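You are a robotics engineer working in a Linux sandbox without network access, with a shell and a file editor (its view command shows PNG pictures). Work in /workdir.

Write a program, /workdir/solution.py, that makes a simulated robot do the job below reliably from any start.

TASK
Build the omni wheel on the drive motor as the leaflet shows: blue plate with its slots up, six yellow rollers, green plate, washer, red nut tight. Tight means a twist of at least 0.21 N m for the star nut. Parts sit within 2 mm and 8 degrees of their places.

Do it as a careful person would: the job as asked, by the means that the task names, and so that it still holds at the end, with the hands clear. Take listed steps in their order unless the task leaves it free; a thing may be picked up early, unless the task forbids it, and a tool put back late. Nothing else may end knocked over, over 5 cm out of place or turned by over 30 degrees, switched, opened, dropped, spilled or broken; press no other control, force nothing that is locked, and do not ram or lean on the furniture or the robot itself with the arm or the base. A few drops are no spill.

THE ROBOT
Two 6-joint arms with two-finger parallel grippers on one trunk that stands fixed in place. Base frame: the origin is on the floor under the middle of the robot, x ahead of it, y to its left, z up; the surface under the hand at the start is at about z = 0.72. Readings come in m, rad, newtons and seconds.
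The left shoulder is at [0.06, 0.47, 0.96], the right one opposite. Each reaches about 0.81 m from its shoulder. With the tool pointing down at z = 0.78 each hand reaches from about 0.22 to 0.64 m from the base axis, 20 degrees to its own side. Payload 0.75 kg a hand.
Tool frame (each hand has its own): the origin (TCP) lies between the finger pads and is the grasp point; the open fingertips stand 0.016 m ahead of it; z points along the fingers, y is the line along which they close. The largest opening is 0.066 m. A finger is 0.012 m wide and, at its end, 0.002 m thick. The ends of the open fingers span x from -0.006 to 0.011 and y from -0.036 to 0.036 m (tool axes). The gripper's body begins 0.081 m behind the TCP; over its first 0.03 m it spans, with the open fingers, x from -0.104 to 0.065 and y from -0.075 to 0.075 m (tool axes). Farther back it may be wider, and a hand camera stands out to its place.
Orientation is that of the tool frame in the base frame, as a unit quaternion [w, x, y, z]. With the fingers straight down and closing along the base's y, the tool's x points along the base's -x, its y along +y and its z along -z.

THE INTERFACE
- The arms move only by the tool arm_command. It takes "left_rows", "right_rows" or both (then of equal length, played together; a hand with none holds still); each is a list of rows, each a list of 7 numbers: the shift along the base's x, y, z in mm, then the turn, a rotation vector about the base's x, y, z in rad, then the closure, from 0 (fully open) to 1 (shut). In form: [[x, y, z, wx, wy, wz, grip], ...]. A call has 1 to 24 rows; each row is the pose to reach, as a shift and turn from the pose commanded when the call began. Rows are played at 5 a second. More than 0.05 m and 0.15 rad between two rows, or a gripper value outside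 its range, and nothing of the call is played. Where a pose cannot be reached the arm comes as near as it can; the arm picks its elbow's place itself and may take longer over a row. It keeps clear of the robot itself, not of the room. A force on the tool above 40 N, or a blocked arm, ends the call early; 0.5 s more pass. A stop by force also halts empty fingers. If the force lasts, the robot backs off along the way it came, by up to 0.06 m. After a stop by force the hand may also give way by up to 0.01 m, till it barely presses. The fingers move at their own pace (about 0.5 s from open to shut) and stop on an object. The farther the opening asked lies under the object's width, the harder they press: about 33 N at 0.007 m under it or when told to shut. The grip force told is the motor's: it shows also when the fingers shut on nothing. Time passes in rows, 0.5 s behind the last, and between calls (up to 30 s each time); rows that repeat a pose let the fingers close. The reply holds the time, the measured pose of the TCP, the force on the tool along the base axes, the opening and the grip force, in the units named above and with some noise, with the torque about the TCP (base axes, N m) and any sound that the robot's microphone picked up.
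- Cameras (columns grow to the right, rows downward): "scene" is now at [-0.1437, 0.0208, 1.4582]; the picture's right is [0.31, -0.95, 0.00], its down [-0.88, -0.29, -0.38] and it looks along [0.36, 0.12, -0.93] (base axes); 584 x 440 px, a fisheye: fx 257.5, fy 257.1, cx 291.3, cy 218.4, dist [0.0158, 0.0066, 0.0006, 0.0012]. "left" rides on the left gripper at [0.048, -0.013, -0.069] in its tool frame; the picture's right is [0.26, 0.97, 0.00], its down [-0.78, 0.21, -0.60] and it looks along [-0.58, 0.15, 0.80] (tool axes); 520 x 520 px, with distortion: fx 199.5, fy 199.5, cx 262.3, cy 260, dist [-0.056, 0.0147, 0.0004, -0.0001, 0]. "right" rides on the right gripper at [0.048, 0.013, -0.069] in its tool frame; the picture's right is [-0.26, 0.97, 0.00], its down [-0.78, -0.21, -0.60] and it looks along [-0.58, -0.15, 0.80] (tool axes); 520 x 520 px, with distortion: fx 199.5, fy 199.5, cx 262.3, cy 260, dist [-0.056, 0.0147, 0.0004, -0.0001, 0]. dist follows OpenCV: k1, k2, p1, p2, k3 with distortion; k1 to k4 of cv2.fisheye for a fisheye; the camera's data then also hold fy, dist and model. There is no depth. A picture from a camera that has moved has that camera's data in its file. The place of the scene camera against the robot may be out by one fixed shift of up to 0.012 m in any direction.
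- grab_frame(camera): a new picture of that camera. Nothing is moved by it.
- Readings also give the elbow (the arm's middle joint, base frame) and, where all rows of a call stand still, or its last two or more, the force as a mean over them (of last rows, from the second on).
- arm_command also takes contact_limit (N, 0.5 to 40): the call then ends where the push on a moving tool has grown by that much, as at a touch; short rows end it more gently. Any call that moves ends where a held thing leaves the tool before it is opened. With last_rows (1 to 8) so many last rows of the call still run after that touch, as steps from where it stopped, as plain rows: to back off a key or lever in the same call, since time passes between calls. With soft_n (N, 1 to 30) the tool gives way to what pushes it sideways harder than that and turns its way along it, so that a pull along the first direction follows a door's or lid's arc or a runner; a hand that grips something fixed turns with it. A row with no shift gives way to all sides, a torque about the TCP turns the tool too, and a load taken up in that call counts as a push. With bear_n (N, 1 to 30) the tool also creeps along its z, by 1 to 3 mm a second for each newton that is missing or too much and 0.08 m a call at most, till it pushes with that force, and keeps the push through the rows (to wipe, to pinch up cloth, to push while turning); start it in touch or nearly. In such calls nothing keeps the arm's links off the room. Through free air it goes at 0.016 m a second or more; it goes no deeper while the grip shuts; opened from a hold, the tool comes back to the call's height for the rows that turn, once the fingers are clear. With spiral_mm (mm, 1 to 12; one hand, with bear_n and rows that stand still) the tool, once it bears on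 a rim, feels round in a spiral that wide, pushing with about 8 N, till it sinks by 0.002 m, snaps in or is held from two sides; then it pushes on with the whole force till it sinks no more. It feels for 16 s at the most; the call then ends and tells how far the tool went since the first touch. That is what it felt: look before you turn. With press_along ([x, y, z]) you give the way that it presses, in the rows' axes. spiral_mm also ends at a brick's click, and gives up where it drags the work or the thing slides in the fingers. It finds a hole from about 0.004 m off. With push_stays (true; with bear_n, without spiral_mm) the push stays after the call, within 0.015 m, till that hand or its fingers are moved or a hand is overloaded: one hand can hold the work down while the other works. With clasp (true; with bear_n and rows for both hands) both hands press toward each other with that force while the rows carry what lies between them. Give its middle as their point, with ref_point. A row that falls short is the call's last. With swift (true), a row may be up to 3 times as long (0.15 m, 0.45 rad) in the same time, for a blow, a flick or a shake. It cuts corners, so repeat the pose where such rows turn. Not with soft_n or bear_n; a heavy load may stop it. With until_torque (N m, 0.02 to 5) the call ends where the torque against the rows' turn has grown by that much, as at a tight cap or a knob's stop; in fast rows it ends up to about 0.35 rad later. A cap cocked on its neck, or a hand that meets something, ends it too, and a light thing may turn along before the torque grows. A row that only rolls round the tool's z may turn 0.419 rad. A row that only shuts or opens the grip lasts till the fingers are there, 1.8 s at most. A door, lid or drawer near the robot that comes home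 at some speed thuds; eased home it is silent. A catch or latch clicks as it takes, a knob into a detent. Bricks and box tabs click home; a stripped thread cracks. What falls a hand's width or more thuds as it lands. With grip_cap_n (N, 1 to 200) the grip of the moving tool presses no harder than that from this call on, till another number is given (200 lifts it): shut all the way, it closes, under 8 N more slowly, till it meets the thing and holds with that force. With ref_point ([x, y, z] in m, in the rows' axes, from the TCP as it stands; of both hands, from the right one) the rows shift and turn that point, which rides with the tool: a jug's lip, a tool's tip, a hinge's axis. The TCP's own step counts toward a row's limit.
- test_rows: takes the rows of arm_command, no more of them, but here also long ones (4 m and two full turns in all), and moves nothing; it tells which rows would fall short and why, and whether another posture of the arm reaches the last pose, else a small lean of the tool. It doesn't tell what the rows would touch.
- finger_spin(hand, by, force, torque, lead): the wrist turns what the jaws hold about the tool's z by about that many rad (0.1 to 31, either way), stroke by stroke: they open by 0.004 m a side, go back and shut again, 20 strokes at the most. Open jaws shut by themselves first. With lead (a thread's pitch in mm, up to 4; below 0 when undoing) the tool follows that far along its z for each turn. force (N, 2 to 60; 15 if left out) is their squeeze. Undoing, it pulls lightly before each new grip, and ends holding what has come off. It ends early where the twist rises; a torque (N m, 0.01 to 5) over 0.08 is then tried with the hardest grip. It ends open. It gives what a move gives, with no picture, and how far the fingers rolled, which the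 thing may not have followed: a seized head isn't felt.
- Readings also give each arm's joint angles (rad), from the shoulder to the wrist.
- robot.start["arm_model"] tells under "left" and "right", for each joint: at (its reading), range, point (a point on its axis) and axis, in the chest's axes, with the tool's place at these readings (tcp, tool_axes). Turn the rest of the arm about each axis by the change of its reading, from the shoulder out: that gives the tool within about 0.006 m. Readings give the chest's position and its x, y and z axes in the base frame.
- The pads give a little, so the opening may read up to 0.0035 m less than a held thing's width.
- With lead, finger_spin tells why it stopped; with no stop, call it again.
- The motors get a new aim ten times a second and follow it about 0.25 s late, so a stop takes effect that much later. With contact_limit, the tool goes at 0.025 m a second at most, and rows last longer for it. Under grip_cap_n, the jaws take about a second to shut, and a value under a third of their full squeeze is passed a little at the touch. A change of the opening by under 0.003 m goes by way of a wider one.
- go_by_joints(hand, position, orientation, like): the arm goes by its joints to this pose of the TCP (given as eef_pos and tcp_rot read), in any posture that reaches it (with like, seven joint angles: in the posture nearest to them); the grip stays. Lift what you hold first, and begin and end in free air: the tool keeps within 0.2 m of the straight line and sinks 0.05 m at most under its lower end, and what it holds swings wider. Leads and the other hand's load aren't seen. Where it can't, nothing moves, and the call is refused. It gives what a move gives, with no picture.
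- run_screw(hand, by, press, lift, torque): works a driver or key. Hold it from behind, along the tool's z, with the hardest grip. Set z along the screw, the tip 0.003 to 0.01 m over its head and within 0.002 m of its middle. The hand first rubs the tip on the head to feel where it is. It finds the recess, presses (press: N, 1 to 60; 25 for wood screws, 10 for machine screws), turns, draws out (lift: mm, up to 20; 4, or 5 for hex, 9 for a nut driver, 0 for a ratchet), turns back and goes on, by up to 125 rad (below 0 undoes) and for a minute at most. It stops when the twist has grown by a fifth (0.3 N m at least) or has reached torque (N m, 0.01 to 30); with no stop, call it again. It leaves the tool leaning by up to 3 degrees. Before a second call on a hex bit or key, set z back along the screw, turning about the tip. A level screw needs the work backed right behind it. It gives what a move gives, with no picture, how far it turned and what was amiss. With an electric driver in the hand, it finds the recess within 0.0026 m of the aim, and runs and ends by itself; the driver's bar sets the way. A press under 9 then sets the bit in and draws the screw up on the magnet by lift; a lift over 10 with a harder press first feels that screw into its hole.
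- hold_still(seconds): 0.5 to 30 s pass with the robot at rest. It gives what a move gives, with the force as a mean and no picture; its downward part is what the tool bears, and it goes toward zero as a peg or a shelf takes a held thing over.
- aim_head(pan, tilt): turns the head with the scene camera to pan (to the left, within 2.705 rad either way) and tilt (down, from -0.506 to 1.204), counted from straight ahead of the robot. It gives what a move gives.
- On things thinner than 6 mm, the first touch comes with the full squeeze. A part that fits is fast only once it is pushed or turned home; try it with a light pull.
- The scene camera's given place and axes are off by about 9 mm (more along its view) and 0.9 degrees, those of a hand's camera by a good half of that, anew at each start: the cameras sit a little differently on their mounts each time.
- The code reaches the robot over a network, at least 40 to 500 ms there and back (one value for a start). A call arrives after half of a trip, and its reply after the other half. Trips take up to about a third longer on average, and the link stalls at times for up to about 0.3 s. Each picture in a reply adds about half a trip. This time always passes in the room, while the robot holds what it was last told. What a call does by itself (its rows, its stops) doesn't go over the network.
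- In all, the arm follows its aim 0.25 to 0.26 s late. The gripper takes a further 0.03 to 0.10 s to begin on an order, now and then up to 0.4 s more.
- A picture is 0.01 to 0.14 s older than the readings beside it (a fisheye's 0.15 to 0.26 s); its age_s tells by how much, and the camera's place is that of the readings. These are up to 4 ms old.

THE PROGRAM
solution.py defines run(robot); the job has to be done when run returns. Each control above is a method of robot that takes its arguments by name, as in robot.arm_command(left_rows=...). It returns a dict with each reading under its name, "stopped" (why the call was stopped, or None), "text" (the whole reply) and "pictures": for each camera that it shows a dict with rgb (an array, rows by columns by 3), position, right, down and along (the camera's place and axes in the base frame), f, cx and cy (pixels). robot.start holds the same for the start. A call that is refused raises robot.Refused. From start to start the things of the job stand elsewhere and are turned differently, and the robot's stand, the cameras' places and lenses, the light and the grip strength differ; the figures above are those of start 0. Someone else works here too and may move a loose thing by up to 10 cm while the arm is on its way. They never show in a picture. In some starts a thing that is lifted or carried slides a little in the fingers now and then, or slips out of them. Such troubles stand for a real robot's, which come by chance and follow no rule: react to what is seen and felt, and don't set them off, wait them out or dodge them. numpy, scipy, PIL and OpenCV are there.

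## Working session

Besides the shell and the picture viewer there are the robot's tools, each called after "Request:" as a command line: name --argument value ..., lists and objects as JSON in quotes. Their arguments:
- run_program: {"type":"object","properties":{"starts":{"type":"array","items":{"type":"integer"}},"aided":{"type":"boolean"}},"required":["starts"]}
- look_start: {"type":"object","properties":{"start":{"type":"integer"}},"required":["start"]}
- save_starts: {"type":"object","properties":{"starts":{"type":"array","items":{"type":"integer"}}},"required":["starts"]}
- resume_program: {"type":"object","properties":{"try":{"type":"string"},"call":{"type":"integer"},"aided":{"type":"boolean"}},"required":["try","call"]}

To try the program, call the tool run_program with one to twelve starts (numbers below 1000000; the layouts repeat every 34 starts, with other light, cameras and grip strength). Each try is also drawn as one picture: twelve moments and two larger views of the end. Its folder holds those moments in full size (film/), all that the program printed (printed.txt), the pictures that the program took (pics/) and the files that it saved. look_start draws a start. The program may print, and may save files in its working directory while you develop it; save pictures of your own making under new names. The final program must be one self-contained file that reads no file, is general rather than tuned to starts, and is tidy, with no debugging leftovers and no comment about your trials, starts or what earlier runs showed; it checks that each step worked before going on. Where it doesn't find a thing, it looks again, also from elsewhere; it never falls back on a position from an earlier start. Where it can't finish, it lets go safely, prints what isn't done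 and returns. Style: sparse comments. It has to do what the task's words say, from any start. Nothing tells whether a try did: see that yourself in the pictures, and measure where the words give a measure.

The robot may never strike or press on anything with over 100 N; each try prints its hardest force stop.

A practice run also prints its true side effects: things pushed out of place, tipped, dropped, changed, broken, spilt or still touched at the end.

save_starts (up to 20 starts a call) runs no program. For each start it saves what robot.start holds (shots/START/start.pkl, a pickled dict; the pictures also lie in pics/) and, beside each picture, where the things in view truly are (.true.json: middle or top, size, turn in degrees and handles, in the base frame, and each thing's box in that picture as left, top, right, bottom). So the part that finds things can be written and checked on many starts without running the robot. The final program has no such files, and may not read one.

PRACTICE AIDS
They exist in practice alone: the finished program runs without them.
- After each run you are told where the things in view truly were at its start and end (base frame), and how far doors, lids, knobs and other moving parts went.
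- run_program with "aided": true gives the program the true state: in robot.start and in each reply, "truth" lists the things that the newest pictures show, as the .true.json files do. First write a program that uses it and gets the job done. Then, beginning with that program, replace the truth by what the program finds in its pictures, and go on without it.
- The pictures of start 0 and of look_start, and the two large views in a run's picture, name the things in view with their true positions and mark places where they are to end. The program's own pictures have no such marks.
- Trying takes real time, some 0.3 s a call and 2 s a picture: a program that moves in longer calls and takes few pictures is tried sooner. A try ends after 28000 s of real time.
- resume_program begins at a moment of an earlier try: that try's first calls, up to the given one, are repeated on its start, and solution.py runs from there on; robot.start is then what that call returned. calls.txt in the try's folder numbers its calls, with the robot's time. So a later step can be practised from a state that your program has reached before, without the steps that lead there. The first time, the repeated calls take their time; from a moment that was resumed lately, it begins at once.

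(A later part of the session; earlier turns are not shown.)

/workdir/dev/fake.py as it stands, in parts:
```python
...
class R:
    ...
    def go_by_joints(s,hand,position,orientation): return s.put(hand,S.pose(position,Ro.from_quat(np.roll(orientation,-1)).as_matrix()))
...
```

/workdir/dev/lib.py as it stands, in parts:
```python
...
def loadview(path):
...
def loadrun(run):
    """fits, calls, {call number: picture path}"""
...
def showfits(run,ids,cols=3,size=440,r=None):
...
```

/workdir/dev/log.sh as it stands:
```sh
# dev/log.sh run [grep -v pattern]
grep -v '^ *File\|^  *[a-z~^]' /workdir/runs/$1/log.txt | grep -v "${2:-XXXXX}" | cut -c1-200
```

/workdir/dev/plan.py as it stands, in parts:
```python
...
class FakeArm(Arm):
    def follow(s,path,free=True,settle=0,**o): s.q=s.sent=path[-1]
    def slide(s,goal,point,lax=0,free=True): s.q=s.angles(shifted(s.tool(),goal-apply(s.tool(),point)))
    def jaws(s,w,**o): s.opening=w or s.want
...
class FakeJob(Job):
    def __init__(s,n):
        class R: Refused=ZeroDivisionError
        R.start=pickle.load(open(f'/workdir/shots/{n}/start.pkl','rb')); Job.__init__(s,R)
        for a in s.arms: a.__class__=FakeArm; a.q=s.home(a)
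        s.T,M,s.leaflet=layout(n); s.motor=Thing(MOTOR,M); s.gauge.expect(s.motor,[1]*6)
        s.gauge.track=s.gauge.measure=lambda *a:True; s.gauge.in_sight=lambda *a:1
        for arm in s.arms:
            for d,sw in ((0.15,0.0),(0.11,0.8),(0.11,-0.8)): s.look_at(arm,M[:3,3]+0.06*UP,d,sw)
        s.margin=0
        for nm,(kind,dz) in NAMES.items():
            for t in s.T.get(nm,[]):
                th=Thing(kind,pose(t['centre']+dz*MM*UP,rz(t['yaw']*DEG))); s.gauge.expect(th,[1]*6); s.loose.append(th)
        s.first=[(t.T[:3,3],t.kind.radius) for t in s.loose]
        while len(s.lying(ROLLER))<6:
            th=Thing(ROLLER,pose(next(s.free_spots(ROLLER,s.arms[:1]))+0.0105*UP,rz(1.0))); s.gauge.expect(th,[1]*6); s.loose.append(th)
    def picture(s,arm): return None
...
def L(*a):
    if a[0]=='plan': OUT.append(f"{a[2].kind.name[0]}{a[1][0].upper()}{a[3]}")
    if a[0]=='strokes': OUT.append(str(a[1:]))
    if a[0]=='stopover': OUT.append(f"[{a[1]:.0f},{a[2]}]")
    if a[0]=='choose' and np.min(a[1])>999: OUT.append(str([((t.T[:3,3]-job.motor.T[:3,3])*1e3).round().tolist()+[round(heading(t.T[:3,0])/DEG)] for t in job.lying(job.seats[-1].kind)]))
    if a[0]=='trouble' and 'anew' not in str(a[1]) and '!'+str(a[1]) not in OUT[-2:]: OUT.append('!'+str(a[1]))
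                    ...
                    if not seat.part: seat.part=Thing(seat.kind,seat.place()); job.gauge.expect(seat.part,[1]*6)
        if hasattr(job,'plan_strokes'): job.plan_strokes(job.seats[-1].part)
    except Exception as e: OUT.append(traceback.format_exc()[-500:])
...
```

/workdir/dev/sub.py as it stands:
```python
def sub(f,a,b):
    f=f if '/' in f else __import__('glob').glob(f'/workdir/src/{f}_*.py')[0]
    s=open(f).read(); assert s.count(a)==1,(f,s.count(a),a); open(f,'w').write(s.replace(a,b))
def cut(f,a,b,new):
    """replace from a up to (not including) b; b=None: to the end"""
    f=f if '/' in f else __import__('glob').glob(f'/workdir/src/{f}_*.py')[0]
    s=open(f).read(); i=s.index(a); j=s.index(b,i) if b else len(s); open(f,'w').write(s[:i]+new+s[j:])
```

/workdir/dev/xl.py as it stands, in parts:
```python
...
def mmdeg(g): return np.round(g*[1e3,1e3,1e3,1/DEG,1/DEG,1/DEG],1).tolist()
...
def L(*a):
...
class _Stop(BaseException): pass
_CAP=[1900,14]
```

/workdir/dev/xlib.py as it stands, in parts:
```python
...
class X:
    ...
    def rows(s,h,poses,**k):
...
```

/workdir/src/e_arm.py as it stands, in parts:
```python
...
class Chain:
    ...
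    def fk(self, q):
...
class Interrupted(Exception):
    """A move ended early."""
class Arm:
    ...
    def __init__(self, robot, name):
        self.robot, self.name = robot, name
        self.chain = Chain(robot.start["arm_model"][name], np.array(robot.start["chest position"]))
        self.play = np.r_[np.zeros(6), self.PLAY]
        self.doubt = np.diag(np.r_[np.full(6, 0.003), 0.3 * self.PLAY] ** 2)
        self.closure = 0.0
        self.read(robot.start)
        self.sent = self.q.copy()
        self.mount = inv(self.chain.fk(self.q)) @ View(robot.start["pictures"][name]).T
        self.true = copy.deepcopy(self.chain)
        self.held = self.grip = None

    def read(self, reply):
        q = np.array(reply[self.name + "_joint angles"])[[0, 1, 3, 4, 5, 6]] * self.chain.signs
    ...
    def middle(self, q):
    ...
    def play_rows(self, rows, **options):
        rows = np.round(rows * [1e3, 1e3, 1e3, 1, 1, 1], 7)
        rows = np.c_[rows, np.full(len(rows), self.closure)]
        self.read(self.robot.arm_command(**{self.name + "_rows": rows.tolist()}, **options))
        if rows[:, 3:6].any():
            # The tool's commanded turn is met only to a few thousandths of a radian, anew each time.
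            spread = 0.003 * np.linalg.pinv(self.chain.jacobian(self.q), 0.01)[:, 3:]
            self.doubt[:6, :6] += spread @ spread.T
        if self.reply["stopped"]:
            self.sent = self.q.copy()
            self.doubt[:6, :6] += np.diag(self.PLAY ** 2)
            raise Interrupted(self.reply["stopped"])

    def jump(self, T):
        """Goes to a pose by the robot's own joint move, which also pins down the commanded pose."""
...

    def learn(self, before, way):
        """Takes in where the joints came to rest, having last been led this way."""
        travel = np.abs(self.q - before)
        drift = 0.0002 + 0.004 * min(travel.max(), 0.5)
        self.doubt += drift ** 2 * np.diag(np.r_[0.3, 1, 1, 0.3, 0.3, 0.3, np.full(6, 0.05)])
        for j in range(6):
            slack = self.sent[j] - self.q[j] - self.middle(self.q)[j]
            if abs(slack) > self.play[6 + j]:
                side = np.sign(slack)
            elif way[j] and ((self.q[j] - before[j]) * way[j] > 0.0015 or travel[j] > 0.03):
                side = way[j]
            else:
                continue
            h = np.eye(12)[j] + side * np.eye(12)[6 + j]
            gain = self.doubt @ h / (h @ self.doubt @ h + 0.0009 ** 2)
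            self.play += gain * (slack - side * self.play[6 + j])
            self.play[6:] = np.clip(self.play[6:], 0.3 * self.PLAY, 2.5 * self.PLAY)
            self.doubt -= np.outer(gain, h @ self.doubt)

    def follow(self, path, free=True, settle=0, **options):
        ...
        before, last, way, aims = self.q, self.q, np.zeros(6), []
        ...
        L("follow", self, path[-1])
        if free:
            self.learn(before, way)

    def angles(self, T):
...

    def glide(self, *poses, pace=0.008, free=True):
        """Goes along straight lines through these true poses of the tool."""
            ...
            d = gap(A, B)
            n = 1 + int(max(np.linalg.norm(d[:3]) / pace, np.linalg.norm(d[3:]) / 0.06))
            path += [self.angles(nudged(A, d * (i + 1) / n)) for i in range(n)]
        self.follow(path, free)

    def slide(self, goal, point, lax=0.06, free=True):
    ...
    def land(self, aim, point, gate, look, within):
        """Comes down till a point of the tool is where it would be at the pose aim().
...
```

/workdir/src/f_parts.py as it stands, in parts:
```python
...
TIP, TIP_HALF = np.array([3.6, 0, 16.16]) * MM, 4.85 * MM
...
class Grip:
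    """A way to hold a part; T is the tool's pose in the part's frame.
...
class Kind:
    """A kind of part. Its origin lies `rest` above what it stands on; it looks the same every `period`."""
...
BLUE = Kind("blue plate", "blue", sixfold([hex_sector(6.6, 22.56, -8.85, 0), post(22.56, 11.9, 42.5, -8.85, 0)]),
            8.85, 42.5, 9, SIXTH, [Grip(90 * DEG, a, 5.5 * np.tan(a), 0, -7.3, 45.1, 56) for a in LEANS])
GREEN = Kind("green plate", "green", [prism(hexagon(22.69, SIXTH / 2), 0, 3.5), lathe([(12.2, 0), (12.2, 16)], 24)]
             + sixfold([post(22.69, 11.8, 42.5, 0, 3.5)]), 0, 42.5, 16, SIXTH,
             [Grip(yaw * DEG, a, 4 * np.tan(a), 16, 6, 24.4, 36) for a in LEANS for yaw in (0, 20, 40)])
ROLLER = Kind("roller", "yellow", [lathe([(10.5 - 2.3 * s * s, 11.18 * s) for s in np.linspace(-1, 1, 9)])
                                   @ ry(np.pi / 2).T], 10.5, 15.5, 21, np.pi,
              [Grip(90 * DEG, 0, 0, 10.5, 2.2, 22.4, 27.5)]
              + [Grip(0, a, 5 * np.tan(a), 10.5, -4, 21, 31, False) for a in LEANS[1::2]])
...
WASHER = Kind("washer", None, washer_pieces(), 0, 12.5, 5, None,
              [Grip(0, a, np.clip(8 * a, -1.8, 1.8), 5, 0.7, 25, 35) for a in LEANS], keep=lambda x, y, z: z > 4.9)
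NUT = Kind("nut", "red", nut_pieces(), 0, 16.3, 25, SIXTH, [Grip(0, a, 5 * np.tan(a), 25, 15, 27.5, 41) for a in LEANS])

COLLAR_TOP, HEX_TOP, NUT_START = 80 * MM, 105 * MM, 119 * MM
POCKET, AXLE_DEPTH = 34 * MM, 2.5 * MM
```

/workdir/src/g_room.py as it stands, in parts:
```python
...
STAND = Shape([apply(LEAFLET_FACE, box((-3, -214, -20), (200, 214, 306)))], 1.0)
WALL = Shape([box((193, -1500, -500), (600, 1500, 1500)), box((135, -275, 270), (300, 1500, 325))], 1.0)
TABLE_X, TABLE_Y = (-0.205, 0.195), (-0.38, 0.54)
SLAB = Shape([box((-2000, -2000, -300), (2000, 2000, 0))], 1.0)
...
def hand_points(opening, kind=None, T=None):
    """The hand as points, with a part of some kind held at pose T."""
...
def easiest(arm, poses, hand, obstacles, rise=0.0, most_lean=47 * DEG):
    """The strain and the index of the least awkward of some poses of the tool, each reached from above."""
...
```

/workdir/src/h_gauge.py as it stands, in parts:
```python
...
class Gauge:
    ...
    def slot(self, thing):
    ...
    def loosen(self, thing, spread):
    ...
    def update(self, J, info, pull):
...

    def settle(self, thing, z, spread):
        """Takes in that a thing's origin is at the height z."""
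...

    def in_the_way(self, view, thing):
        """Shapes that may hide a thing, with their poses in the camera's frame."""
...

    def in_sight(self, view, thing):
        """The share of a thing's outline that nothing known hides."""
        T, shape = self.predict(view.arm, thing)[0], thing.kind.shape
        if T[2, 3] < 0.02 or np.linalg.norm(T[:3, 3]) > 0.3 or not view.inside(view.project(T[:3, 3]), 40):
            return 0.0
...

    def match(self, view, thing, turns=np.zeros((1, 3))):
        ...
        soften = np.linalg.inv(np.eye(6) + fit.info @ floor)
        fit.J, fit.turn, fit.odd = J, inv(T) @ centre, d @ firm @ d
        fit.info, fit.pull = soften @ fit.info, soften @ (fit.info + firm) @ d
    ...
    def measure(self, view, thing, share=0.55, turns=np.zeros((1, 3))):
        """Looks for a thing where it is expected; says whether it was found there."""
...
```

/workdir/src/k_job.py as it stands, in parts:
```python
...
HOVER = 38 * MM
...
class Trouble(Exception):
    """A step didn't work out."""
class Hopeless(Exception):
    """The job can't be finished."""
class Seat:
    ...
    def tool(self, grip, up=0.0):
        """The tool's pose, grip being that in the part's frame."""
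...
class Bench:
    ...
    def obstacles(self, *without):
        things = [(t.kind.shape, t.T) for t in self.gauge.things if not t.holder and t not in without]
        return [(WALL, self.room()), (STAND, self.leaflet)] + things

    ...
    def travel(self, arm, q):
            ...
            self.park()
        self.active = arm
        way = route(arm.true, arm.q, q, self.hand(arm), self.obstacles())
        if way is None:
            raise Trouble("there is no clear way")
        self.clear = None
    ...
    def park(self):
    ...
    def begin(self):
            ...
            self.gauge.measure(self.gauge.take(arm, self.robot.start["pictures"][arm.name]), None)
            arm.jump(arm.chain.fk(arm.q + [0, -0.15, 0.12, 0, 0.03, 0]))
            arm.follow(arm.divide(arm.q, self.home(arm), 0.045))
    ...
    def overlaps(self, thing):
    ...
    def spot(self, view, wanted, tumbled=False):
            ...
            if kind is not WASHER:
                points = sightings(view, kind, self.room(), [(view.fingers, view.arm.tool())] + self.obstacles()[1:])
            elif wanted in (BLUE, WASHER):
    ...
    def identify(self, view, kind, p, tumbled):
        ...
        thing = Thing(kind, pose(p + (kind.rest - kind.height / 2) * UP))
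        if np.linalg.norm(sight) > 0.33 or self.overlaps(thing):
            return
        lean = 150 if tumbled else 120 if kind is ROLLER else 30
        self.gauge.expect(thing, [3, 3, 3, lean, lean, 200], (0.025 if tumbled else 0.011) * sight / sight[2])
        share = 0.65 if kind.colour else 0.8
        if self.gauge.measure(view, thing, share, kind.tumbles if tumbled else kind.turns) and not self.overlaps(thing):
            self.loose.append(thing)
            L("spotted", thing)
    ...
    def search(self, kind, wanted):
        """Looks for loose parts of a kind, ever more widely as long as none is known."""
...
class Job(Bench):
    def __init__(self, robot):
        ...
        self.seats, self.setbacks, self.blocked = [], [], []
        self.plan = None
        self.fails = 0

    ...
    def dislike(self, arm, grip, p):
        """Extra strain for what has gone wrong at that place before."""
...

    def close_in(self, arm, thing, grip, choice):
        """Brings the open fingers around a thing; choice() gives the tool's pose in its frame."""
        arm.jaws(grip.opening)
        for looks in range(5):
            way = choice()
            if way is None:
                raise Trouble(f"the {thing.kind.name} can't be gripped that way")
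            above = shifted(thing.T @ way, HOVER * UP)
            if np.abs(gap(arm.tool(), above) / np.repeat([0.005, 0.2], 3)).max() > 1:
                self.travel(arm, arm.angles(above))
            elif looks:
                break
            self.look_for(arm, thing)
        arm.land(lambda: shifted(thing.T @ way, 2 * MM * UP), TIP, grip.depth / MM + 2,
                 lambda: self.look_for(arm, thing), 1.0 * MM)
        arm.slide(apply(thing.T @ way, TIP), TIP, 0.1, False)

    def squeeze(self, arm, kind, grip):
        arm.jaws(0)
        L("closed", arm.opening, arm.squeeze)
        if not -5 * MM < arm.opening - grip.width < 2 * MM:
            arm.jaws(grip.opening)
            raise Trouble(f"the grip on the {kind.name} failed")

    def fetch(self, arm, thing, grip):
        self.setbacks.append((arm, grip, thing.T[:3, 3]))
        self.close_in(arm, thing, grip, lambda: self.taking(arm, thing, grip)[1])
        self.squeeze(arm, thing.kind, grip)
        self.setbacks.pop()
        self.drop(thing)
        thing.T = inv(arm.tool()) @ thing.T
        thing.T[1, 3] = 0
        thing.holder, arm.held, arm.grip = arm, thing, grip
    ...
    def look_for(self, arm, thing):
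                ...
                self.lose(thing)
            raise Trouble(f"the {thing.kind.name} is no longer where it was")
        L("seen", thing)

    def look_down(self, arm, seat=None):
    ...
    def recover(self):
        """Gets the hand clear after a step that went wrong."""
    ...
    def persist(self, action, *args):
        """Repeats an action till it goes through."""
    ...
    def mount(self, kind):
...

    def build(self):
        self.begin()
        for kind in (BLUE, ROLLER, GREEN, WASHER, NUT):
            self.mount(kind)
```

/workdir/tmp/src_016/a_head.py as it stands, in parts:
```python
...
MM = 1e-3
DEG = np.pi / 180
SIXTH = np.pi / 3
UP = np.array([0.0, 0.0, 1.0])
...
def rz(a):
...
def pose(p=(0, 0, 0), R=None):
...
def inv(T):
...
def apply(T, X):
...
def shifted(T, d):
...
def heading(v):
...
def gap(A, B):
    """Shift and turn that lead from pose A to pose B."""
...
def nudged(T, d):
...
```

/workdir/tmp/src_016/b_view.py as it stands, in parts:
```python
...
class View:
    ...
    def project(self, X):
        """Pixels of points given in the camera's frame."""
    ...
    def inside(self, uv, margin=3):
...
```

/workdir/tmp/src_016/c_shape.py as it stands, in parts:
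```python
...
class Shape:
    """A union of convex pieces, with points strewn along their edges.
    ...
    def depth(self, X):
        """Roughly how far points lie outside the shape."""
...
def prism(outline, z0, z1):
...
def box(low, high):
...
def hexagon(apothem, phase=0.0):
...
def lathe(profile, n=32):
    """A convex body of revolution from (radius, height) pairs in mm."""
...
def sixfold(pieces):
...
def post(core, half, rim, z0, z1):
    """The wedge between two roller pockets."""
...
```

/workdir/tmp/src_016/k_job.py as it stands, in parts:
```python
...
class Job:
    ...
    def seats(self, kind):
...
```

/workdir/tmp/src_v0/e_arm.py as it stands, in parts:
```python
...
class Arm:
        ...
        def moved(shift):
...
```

```bash
cd /workdir && cat > tmp/t.py <<'E'
exec(open('dev/lib.py').read())
import re
D=pickle.load(open('runs/018_start0/deck.pkl','rb')); rows=[]
for y,z,lean,yaw,P,t in D:
    m=re.search(r'short: row (\d+).*?\(row \d+: ([^;]*);',t)
    if m and 'body' in m.group(2):
        k=int(m.group(1)); 
        if k>2: rows.append((y,z,lean,yaw,P[k-2],P[k-1])); print(y,z,lean,yaw,round(P[k-1][0,3],4),end=' | ')
    elif not m: rows.append((y,z,lean,yaw,P[-1],None)); print(y,z,lean,yaw,'free',end=' | ')
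pickle.dump(rows,open('tmp/deck.pkl','wb'))
print()
v=loadview(sorted(glob.glob('runs/017_start0/pics/*scene.png'))[1])
cv2.imwrite('tmp/a.png',cv2.resize(v.rgb[:,:,::-1].astype(np.uint8),None,fx=2,fy=2))
E
python3 tmp/t.py
```

```text
0.05 0.74 0 -150 0.269 | 0.05 0.74 0 -120 0.2495 | 0.05 0.74 0 -90 0.2495 | 0.05 0.74 0 -60 0.243 | 0.05 0.74 0 -30 0.2365 | 0.05 0.74 0 0 0.2365 | 0.05 0.74 0 30 0.2235 | 0.05 0.74 0 60 0.243 | 0.05 0.74 0 90 0.2495 | 0.05 0.74 20 -150 free | 0.05 0.74 20 -120 0.23 | 0.05 0.74 20 -90 0.2495 | 0.05 0.74 20 -30 0.256 | 0.05 0.74 20 0 0.2625 | 0.05 0.74 20 30 0.2495 | 0.05 0.74 20 60 0.2625 | 0.05 0.74 20 90 0.2495 | 0.05 0.74 -15 -150 0.3015 | 0.05 0.74 -15 -120 0.2625 | 0.05 0.74 -15 -90 0.2495 | 0.05 0.74 -15 -60 0.2365 | 0.05 0.74 -15 -30 0.217 | 0.05 0.74 -15 0 free | 0.05 0.74 -15 30 free | 0.05 0.74 -15 60 0.2365 | 0.05 0.74 -15 90 0.2495 | 0.05 0.775 0 -150 0.2235 | 0.05 0.775 0 -120 0.2365 | 0.05 0.775 0 -90 0.23 | 0.05 0.775 0 -60 0.2365 | 0.05 0.775 0 -30 0.2235 | 0.05 0.775 0 0 free | 0.05 0.775 0 30 0.2235 | 0.05 0.775 0 60 0.2365 | 0.05 0.775 0 90 0.23 | 0.05 0.775 20 -150 free | 0.05 0.775 20 -120 0.23 | 0.05 0.775 20 -90 0.23 | 0.05 0.775 20 -60 0.243 | 0.05 0.775 20 -30 0.256 | 0.05 0.775 20 0 0.2625 | 0.05 0.775 20 30 0.243 | 0.05 0.775 20 60 0.243 | 0.05 0.775 20 90 0.23 | 0.05 0.775 -15 -150 0.2365 | 0.05 0.775 -15 -120 0.243 | 0.05 0.775 -15 -90 0.23 | 0.05 0.775 -15 -60 0.23 | 0.05 0.775 -15 -30 0.217 | 0.05 0.775 -15 0 free | 0.05 0.775 -15 30 free | 0.05 0.775 -15 60 0.23 | 0.05 0.775 -15 90 0.23 | 0.3 0.74 20 -150 free | 0.3 0.74 20 -120 0.23 | 0.3 0.74 20 30 0.2495 | 0.3 0.74 20 60 0.2625 | 0.3 0.74 20 90 0.2495 | 0.3 0.74 -15 -150 0.3015 | 0.3 0.74 -15 -120 0.2625 | 0.3 0.74 -15 -90 0.2495 | 0.3 0.74 -15 -60 0.2365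 | 0.3 0.74 -15 -30 0.217 | 0.3 0.74 -15 0 free | 0.3 0.74 -15 30 0.217 | 0.3 0.74 -15 60 0.2365 | 0.3 0.775 0 -150 0.2235 | 0.3 0.775 0 -120 0.2365 | 0.3 0.775 0 -90 0.23 | 0.3 0.775 0 -60 0.2365 | 0.3 0.775 0 -30 0.2235 | 0.3 0.775 0 0 free | 0.3 0.775 0 30 0.2235 | 0.3 0.775 0 60 0.2365 | 0.3 0.775 0 90 0.23 | 0.3 0.775 0 120 0.2365 | 0.3 0.775 20 -150 free | 0.3 0.775 20 -120 0.23 | 0.3 0.775 20 -90 0.23 | 0.3 0.775 20 30 0.243 | 0.3 0.775 20 60 0.243 | 0.3 0.775 20 90 0.23 | 0.3 0.775 -15 -150 0.2365 | 0.3 0.775 -15 -120 0.243 | 0.3 0.775 -15 -90 0.23 | 0.3 0.775 -15 -60 0.23 | 0.3 0.775 -15 -30 0.217 | 0.3 0.775 -15 0 free | 0.3 0.775 -15 30 free | 0.3 0.775 -15 60 0.23 | 0.47 0.74 20 -120 0.23 | 0.47 0.74 20 120 0.23 | 0.47 0.74 -15 -60 0.2365 | 0.47 0.74 -15 -30 0.217 | 0.47 0.74 -15 0 free | 0.47 0.74 -15 30 free | 0.47 0.74 -15 60 0.2365 | 0.47 0.775 0 -150 0.2625 | 0.47 0.775 0 -120 0.243 | 0.47 0.775 0 -90 0.243 | 0.47 0.775 0 -60 0.2365 | 0.47 0.775 0 -30 0.23 | 0.47 0.775 0 0 0.23 | 0.47 0.775 0 30 0.2235 | 0.47 0.775 0 60 0.2365 | 0.47 0.775 0 90 0.243 | 0.47 0.775 0 120 0.2365 | 0.47 0.775 0 150 0.2625 | 0.47 0.775 20 -150 free | 0.47 0.775 20 -120 0.23 | 0.47 0.775 20 -90 0.243 | 0.47 0.775 20 -60 0.2495 | 0.47 0.775 20 60 0.2495 | 0.47 0.775 20 90 0.2365 | 0.47 0.775 20 120 0.23 | 0.47 0.775 20 150 0.217 | 0.47 0.775 -15 -120 0.2495 | 0.47 0.775 -15 -90 0.2365 | 0.47 0.775 -15 -60 0.23 | 0.47 0.775 -15 -30 0.217 | 0.47 0.775 -15 0 free | 0.47 0.775 -15 30 0.217 | 0.47 0.775 -15 60 0.23 | 0.47 0.775 -15 90 0.243 | 0.47 0.775 -15 120 0.2495 | 
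```

```bash
cd /workdir && cat > tmp/t.py <<'E'
exec(open('dev/lib.py').read())
rows=pickle.load(open('tmp/deck.pkl','rb')); H=hand_points(0.033)
def cl(T,S): return (S.depth(apply(T,H[:,:3]))-H[:,3]).min()*1e3
res=[]
for x in range(150,200,4):
  for z in range(800,870,4):
    S=Shape([box((-500,-700,0),(x,700,z))],1.0)
    c=np.array([cl(r[5],S) for r in rows if r[5] is not None and r[0]<0.4]); res.append((c.std(),c.mean(),c.min(),c.max(),x,z))
for r in sorted(res)[:8]: print(np.round(r,1))
S=Shape([box((-500,-700,0),(sorted(res)[0][4],700,sorted(res)[0][5]))],1.0)
print([(r[:4],round(cl(r[5],S))) for r in rows if r[5] is not None and r[0]>0.4])
print([(r[:4],round(cl(r[4],S))) for r in rows if r[5] is None])
print([(r[1:4],round(cl(r[5],S))) for r in rows if r[5] is not None and r[0]<0.1])
E
python3 tmp/t.py
```

```text
[  5.6  -2.7 -24.6   5.  186.  812. ]
[  5.6  -6.7 -28.6   1.  190.  816. ]
[  5.6 -10.7 -32.6  -3.  194.  820. ]
[  5.6 -14.7 -36.6  -7.  198.  824. ]
[  5.6   5.3 -16.6  13.  178.  804. ]
[  5.6   9.3 -12.6  17.  174.  800. ]
[  5.6   1.3 -20.6   9.  182.  808. ]
[  5.8  -0.6 -22.9   9.  186.  808. ]
[((0.47, 0.74, 20, -120), -5), ((0.47, 0.74, 20, 120), -5), ((0.47, 0.74, -15, -60), -2), ((0.47, 0.74, -15, -30), -4), ((0.47, 0.74, -15, 60), -2), ((0.47, 0.775, 0, -150), 30), ((0.47, 0.775, 0, -120), 7), ((0.47, 0.775, 0, -90), 10), ((0.47, 0.775, 0, -60), 1), ((0.47, 0.775, 0, -30), 4), ((0.47, 0.775, 0, 0), 15), ((0.47, 0.775, 0, 30), -2), ((0.47, 0.775, 0, 60), 1), ((0.47, 0.775, 0, 90), 10), ((0.47, 0.775, 0, 120), 1), ((0.47, 0.775, 0, 150), 30), ((0.47, 0.775, 20, -120), 3), ((0.47, 0.775, 20, -90), 9), ((0.47, 0.775, 20, -60), 0), ((0.47, 0.775, 20, 60), 0), ((0.47, 0.775, 20, 90), 2), ((0.47, 0.775, 20, 120), 3), ((0.47, 0.775, 20, 150), 3),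 ((0.47, 0.775, -15, -120), 4), ((0.47, 0.775, -15, -90), 2), ((0.47, 0.775, -15, -60), 2), ((0.47, 0.775, -15, -30), 2), ((0.47, 0.775, -15, 30), 2), ((0.47, 0.775, -15, 60), 2), ((0.47, 0.775, -15, 90), 9), ((0.47, 0.775, -15, 120), 4)]
[((0.05, 0.74, 20, -150), 1), ((0.05, 0.74, -15, 0), -1), ((0.05, 0.74, -15, 30), -4), ((0.05, 0.775, 0, 0), 9), ((0.05, 0.775, 20, -150), 3), ((0.05, 0.775, -15, 0), 16), ((0.05, 0.775, -15, 30), 2), ((0.3, 0.74, 20, -150), 1), ((0.3, 0.74, -15, 0), -1), ((0.3, 0.775, 0, 0), 9), ((0.3, 0.775, 20, -150), 3), ((0.3, 0.775, -15, 0), 16), ((0.3, 0.775, -15, 30), 2), ((0.47, 0.74, -15, 0), -1), ((0.47, 0.74, -15, 30), -4), ((0.47, 0.775, 20, -150), 3), ((0.47, 0.775, -15, 0), 16)]
[((0.74, 0, -150), 5), ((0.74, 0, -120), 2), ((0.74, 0, -90), 2), ((0.74, 0, -60), 2), ((0.74, 0, -30), -12), ((0.74, 0, 0), -12), ((0.74, 0, 30), -12), ((0.74, 0, 60), 2), ((0.74, 0, 90), 2), ((0.74, 20, -120), -5), ((0.74, 20, -90), -8), ((0.74, 20, -30), -20), ((0.74, 20, 0), -17), ((0.74, 20, 30), -25), ((0.74, 20, 60), -8), ((0.74, 20, 90), -8), ((0.74, -15, -150), -3), ((0.74, -15, -120), -5), ((0.74, -15, -90), -4), ((0.74, -15, -60), -2), ((0.74, -15, -30), -4), ((0.74, -15, 60), -2), ((0.74, -15, 90), -4), ((0.775, 0, -150), -2), ((0.775, 0, -120), 1), ((0.775, 0, -90), -1), ((0.775, 0, -60), 1), ((0.775, 0, -30), -2), ((0.775, 0, 30), -2), ((0.775, 0, 60), 1), ((0.775, 0, 90), -1), ((0.775, 20, -120), 3), ((0.775, 20, -90), -2), ((0.775, 20, -60), -2), ((0.775, 20, -30), 0), ((0.775, 20, 0), 0), ((0.775, 20, 30), -2), ((0.775, 20, 60), -2), ((0.775, 20, 90), -2), ((0.775, -15, -150), 1), ((0.775, -15, -120), 2), ((0.775, -15, -90), -1), ((0.775, -15, -60), 2), ((0.775, -15, -30), 2), ((0.775, -15, 60), 2), ((0.775, -15, 90), -1)]
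```

```bash
cd /workdir && cat > tmp/t.py <<'E'
exec(open('dev/lib.py').read())
F,C,P=loadrun('017_start29')
ids=[i for i,f in enumerate(F) if f['name']=='roller' and f['n'] in (451,493,537,549,589) and f['share']>0.65 and f['blur']>1.5]
print([(i,round(F[i]['share'],2),round(F[i]['count'])) for i in ids]); showfits('017_start29',ids[-6:],cols=6,size=260,r=40)
import re
for s in (0,6,22,29):
    fe=[];se=[]
    for l in open(f'runs/017_start{s}/log.txt'):
        if 'trouble' in l: break
        m=re.search(r'follow . err \[([^\]]*)\]',l)
        if m: e=np.array(eval(m.group(1))); fe.append((np.linalg.norm(e[:3]),np.linalg.norm(e[3:])))
        m=re.search(r'slide.* err \[([^\]]*)\]',l)
        if m: se.append(np.linalg.norm(eval(m.group(1))))
    fe=np.array(fe); print(s,np.sort(fe[:,0])[-6:].round(1),np.sort(fe[:,1])[-6:].round(1),np.sort(se)[-8:].round(1),np.median(se))
E
python3 tmp/t.py; sh dev/log.sh 017_start29 "checkpoint\|choose\|slide\|follow" | awk '($1>=367 && $1<=381)' | cut -c1-150
```

```text
[(169, np.float64(0.66), 8), (184, np.float64(0.87), 9), (197, np.float64(0.79), 9), (198, np.float64(0.73), 9), (203, np.float64(0.84), 7), (219, np.float64(0.82), 10)]
0 [4.5 5.1 5.3 5.6 6.8 8.5] [0.7 0.7 0.8 0.8 0.9 0.9] [2.2 2.2 2.3 2.4 2.4 2.5 2.5 3.2] 1.1202656023910387
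6 [7.2 7.3 7.4 8.2 9.6 9.7] [0.8 0.9 0.9 1.  1.  1.2] [ 2.8  2.8  2.9  3.   3.2  3.5  4.4 26.4] 1.3601470508735443
22 [ 6.3  7.5 14.5 17.5 67.1 75.2] [2.  2.4 2.9 3.5 4.  4.5] [28.9 29.7 29.8 29.9 34.4 38.1 38.3 38.4] 4.985980344927164
29 [3.  3.3 4.3 4.5 5.  6.8] [0.5 0.6 0.6 0.7 0.8 0.8] [2.3 2.3 2.3 2.4 2.7 2.9 3.1 3.3] 1.4594519519326423
 367      fit#138 roller pic 367 share 0.92 n 26 odd 4 blur 1.1 d [1.5, -0.3, 0.9, 0.1, -1.8, -2.0]
 367   727 plan right roller@[339.0, -153.0, 728.4] yaw 24.3 tilt 2.4 | err [-3.0, -2.0, -1.6] yaw -0.7 tilt 149 0 1
 370      fit#139 roller pic 370 share 0.98 n 30 odd 1 blur 1.6 d [-0.4, -0.7, 1.7, 0.6, -0.4, -0.5]
 370   735 seen roller@[338.9, -153.0, 728.0] yaw 24.4 tilt 2.7 | err [-3.1, -2.0, -2.0] yaw -0.6 tilt 149
 373      fit#140 roller pic 373 share 1.00 n 33 odd 1 blur 0.8 d [0.1, 0.5, -0.1, 0.0, 0.4, 0.5]
 373   739 seen roller@[339.0, -153.3, 728.4] yaw 24.3 tilt 2.3 | err [-3.0, -2.3, -1.6] yaw -0.7 tilt 149
 373   739 gate [1.5, 0.4, 0.4, 0.3, -0.5, -0.6]
 380      fit#141 roller pic 380 share 0.12 n 4 odd 0 blur 0.6 d [0.0, -0.0, 0.2, -0.1, 0.2, 0.1]
 380      fit#142 roller pic 380 share 0.44 n 17 odd 2 blur 7.3 d [-3.4, -1.5, -3.1, -0.5, 3.3, -2.4]
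 380   748 trouble the roller is no longer where it was
```

View /workdir/tmp/a.png

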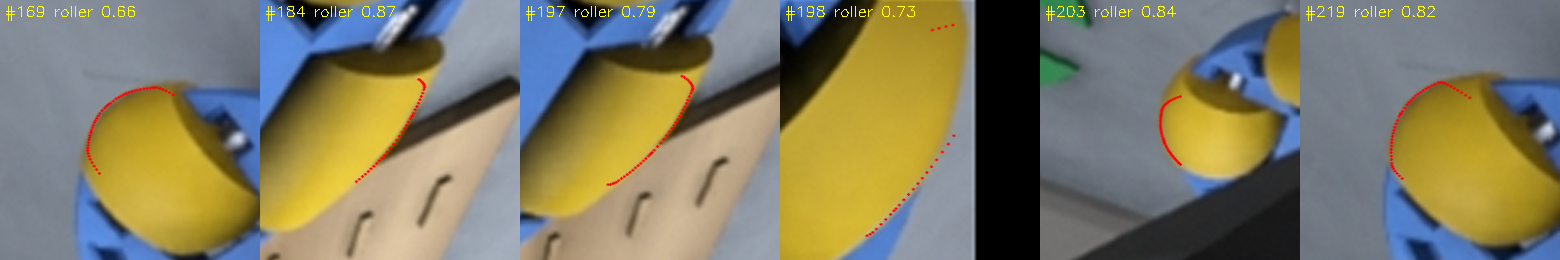

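```bash
cd /workdir && cat > tmp/ed.py <<'E'
exec(open('dev/sub.py').read())
# gauge
sub('h','fit.J, fit.turn, fit.odd = J, inv(T) @ centre, d @ firm @ d','fit.J, fit.turn, fit.odd = J, np.linalg.solve(T, centre), d @ firm @ d')
cut('h','    def settle(self','    def in_the_way','''    def level(self, thing):
        """Takes a thing that is nearly level to be level."""
        axes = thing.T[:3, :1 if thing.kind is ROLLER else 2].T
        if np.abs(axes[:, 2]).max() < 0.17:
            J = np.cross(axes, UP) @ np.eye(len(self.P))[self.slot(thing)][3:]
            self.update(J, np.eye(len(J)) / 0.015 ** 2, -axes[:, 2] / 0.015 ** 2)

''')
# parts
sub('f','''GREEN = Kind("green plate", "green", [prism(hexagon(22.69, SIXTH / 2), 0, 3.5), lathe([(12.2, 0), (12.2, 16)], 24)]
             + sixfold([post(22.69, 11.8, 42.5, 0, 3.5)]), 0, 42.5, 16, SIXTH,
             [Grip(yaw * DEG, a, 4 * np.tan(a), 16, 6, 24.4, 36) for''','''GREEN = Kind("green plate", "green", [prism(hexagon(22.65, SIXTH / 2), 0, 3.4), lathe([(14.4, 0), (14.4, 16)], 24)]
             + sixfold([post(22.65, 11.8, 42.5, 0, 3.4)]), 0, 42.5, 16, SIXTH,
             [Grip(yaw * DEG, a, 4 * np.tan(a), 16, 6, 29, 40) for''')
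sub('f','Grip(90 * DEG, 0, 0, 10.5, 2.2, 22.4, 27.5)','Grip(90 * DEG, 0, 0, 10.5, 3.0, 22.4, 28)')
sub('f','COLLAR_TOP, HEX_TOP, NUT_START = 80 * MM, 105 * MM, 119 * MM','COLLAR_TOP, HEX_TOP, NUT_START, PITCH = 80 * MM, 105 * MM, 119 * MM, 1.25 * MM')
# room
sub('g','''TABLE_X, TABLE_Y =''','''# The robot's own deck and the feet of its arms, with the room that it keeps around them.
DECK = Shape([box((-500, -700, 0), (198, 700, 824))]
             + [lathe([(120, 800), (120, 910)], 12) + [0.06, y, 0] for y in (-0.47, 0.47)], 1.0)
TABLE_X, TABLE_Y =''')
# arm
sub('e','''        self.held = self.grip = None
''','''        self.held = self.grip = None
        self.adrift = False
''')
cut('e','        if self.reply["stopped"]:','    def learn(','''        short = "out of reach" in self.reply["text"]
        if self.reply["stopped"] or short:
            self.sent, self.adrift = self.q + short * self.middle(self.q), True
            raise Interrupted(self.reply["stopped"] or "out of reach")

    def pin(self, q):
        """Goes to nearby angles by the robot's own joint move, which pins down the commanded pose."""
        aim = q + self.middle(q)
        T = self.chain.fk(aim)
        x, y, z, w = Rotation.from_matrix(T[:3, :3]).as_quat().tolist()
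        self.read(self.robot.go_by_joints(hand=self.name, position=T[:3, 3].tolist(), orientation=[w, x, y, z],
                                          like=list(self.reply[self.name + "_joint angles"])))
        self.sent, self.adrift = aim, False
        self.doubt[:6, :6] += np.eye(6) * 0.002 ** 2

    def confirm(self, q, within):
        """Makes sure that the arm has come to about these angles."""
        if np.linalg.norm(gap(self.chain.fk(q), self.chain.fk(self.q)) * [1, 1, 1, 0.2, 0.2, 0.2]) > within:
            self.adrift = True
            raise Interrupted("the arm is held up")

''')
sub('e','''            self.play[6:] = np.clip(self.play[6:], 0.3 * self.PLAY, 2.5 * self.PLAY)''','''            self.play = np.r_[np.clip(self.play[:6], -0.012, 0.012), np.clip(self.play[6:], 0.3 * self.PLAY, 2 * self.PLAY)]''')
sub('e','''        if free:
            self.learn(before, way)''','''        if free:
            self.confirm(path[-1], 14 * MM)
            self.learn(before, way)''')
sub('e','''        if free:
            self.learn(before, np.sign(moved[best]))''','''        if free:
            self.confirm(before + moved[best], 5 * MM)
            self.learn(before, np.sign(moved[best]))''')
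sub('e','''    def glide(self, *poses, pace=0.008, free=True):''','''    def glide(self, *poses, pace=0.008, turn=0.06, free=True, **options):''')
sub('e','np.linalg.norm(d[3:]) / 0.06))','np.linalg.norm(d[3:]) / turn))')
sub('e','''        self.follow(path, free)
''','''        self.follow(path, free, **options)
''')
# job
sub('k','return [(WALL, self.room()), (STAND, self.leaflet)] + things','return [(WALL, self.room()), (DECK, pose()), (STAND, self.leaflet)] + things')
sub('k','self.obstacles()[1:])','self.obstacles()[2:])')
sub('k','''        self.active = arm
        way =''','''        self.active = arm
        if arm.adrift:
            arm.pin(arm.q)
        way =''')
sub('k','arm.jump(arm.chain.fk(arm.q + [0, -0.15, 0.12, 0, 0.03, 0]))','arm.pin(arm.q + [0, -0.15, 0.12, 0, 0.03, 0])')
sub('k','''        if np.linalg.norm(sight) > 0.33 or self.overlaps(thing):
            return
''','''        if np.linalg.norm(sight) > 0.33 or self.overlaps(thing):
            return
''')
sub('k','''        if self.gauge.measure(view, thing, share, kind.tumbles if tumbled else kind.turns) and not self.overlaps(thing):
''','''        if (self.gauge.measure(view, thing, share, kind.tumbles if tumbled else kind.turns)
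                and self.gauge.in_sight(view, thing, 0) > 0.45 and not self.overlaps(thing)):
            self.gauge.level(thing)
''')
sub('h','def in_sight(self, view, thing):','def in_sight(self, view, thing, margin=40):')
sub('h','np.linalg.norm(T[:3, 3]) > 0.3 or not view.inside(view.project(T[:3, 3]), 40)','np.linalg.norm(T[:3, 3]) > 0.34 - margin * MM or not view.inside(view.project(T[:3, 3]), margin)')
sub('k','''        self.plan = None
''','''        self.trim = {}
        self.plan = None
''')
cut('k','    def close_in(','    def fetch(','''    def close_in(self, arm, thing, grip, choice):
        """Brings the open fingers around a thing; choice() gives the tool's pose in its frame."""
        arm.jaws(grip.opening)
        for looks in range(5):
            way = choice()
            if way is None:
                raise Trouble(f"the {thing.kind.name} can't be gripped that way")
            above = shifted(thing.T @ way, HOVER * UP)
            if np.abs(gap(arm.tool(), above) / np.repeat([0.005, 0.2], 3)).max() > 1 or arm.adrift:
                self.travel(arm, arm.angles(above))
                self.gauge.loosen(thing, [1.5, 1.5, 2.5, 20, 20, 30])
            elif looks:
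                break
            self.look_for(arm, thing)

        def aim(up):
            return shifted(thing.T @ way, (up + self.trim.get((arm, grip), 0)) * UP)

        arm.land(lambda: aim(2 * MM), TIP, grip.depth / MM + 2, lambda: self.look_for(arm, thing), 1.0 * MM)
        arm.slide(apply(aim(0), TIP), TIP, 0.1, False)

    def squeeze(self, arm, kind, grip):
        arm.jaws(0)
        L("closed", arm.opening, arm.squeeze)
        if not -5 * MM < arm.opening - grip.width < 2 * MM:
            # Too wide a grip has met something lower down, too narrow a one has passed over the part.
            trim = self.trim.get((arm, grip), 0) + np.sign(arm.opening - grip.width) * MM
            self.trim[arm, grip] = np.clip(trim, -1 * MM, 2 * MM)
            arm.jaws(max(grip.opening, arm.opening + 10 * MM))
            raise Trouble(f"the grip on the {kind.name} failed")

''')
sub('k','''no longer where it was")
        L("seen", thing)''','''no longer where it was")
        self.gauge.level(thing)
        L("seen", thing)''')
sub('k','''    def build(self):
        self.begin()
        for kind in (BLUE, ROLLER, GREEN, WASHER, NUT):
            self.mount(kind)
''','''    # ------------------------------------------------------------ tightening

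    def sweep(self, nut):
        """The arm and the grip for turning the nut, the yaw at which a stroke ends, and its greatest length."""
        best = (np.inf, None)
        for arm in self.arms:
            yaws = heading(nut.T[:3, 3] - arm.true.shoulder) + np.arange(-9, 10) * 12 * DEG
            for grip in NUT.grips:
                strain = [easiest(arm, [pose(nut.T[:3, 3], rz(yaw)) @ grip.T], hand_points(grip.opening),
                                  self.obstacles(nut), HOVER)[0] for yaw in yaws]
                for steps, extra in ((6, 3.0), (11, 0.0)):
                    worst = ndimage.maximum_filter1d(strain, steps + 1, mode="constant", cval=np.inf, origin=-((steps + 1) // 2))
                    total = worst.min() + extra + self.dislike(arm, grip, nut.T[:3, 3])
                    if total < best[0]:
                        best = (total, (arm, grip, yaws[worst.argmin()], steps * 12 * DEG))
        if best[1] is None:
            raise Hopeless("there is no room to turn the nut")
        L("strokes", best[0], best[1][0].name, NUT.grips.index(best[1][1]), best[1][2] / DEG, best[1][3] / DEG)
        return best[1]

    def swing(self, arm, angle, sink, pace, **options):
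        """Turns the tool about the nut's axis."""
        axis, start = pose(self.seats[-1].part.T[:3, 3]), arm.tool()
        shares = np.linspace(0, 1, 2 + int(abs(angle) / pace))[1:]
        poses = [axis @ pose(-sink * s * UP, rz(angle * s)) @ inv(axis) @ start for s in shares]
        arm.glide(*poses, pace=0.03, turn=0.14, free=False, **options)

    def tighten(self):
        nut, cover = self.seats[-1].part, self.seats[-3].part
        arm, grip, end, room = self.sweep(nut)

        def length():
            return room - (end + room - heading(nut.T[:3, 0])) % SIXTH

        def start():
            return pose(nut.T[:3, 3], rz(end + length())) @ grip.T

        def height():
            return nut.T[2, 3] - cover.T[2, 3] - GREEN.height - WASHER.height

        self.close_in(arm, nut, grip, lambda: inv(nut.T) @ start())
        stops = 0
        for n in range(70):
            self.squeeze(arm, NUT, grip)
            before, wanted = arm.tool(), length()
            try:
                self.swing(arm, -wanted, 1 * MM, 0.05 if height() < 2.5 * MM else 0.11, until_torque=0.3)
            except Interrupted:
                stops += 1
            turned = gap(before, arm.tool())[5]
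            L("stroke", n, round(wanted / DEG), round(turned / DEG, 1), "height", round(height() / MM, 2), arm.opening,
              arm.reply[arm.name + "_ft_torque"], arm.reply[arm.name + "_wrist_force"])
            arm.jaws(grip.opening)
            nut.T = nudged(nut.T, np.array([0, 0, turned * PITCH / (2 * np.pi), 0, 0, turned]))
            if stops > 1:
                return
            self.swing(arm, gap(arm.tool(), start())[5], 0, 0.13)
            view = self.picture(arm)
            self.gauge.measure(view, cover, 0.45)
            self.gauge.loosen(nut, [0.1, 0.1, 0.2, 3, 3, 60])
            if not self.gauge.measure(view, nut, 0.45):
                raise Trouble("the nut can't be made out")
            L("miss", mmdeg(gap(arm.tool(), start())), nut)
            if abs(gap(arm.tool(), start())[5]) > 0.08:
                self.swing(arm, gap(arm.tool(), start())[5], 0, 0.13)
            if np.linalg.norm(apply(start(), TIP) - apply(arm.tool(), TIP)) > 1.2 * MM:
                arm.slide(apply(start(), TIP), TIP, 0.1, False)
            if n % 6 == 5:
                L("checkpoint", self)

    def build(self):
        self.begin()
        for kind in (BLUE, ROLLER, GREEN, WASHER, NUT):
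            self.mount(kind)
        self.persist(self.tighten)
        self.recover()
        self.park()
''')
E
python3 tmp/ed.py && sed -i 's/_CAP=\[1900,14\]/_CAP=[2100,8]/' dev/xl.py && cat >> dev/plan.py <<'E'
E
sed -i "s/if hasattr(job,'plan_strokes'): job.plan_strokes(job.seats\[-1\].part)/job.sweep(job.seats[-1].part)/; s/s.gauge.in_sight=lambda \*a:1/s.gauge.in_sight=lambda *a:1/; s/if a\[0\]=='strokes': OUT.append(str(a\[1:\]))/if a[0]=='strokes': OUT.append('S%.1f %s %d %.0f %.0f'%a[1:])/" dev/plan.py && time timeout 500 python3 dev/plan.py 0 &  (sleep 3; cd /workdir; timeout 500 python3 dev/plan.py 22); wait
```

```text
0 [0.45  0.015] bR3 rR0 rL0 rL0 rL0 rL0 rL0 gR13 wR0 nR4 S2.3 left 5 -109 132 224
22 [0.45  0.065] bR5 rL0 rL0 rL0 rL0 rL0 rL0 gR16 wR5 nL3 S1.4 left 2 -118 132 224
real	3m46.093s
user	3m37.193s
sys	0m3.826s
```

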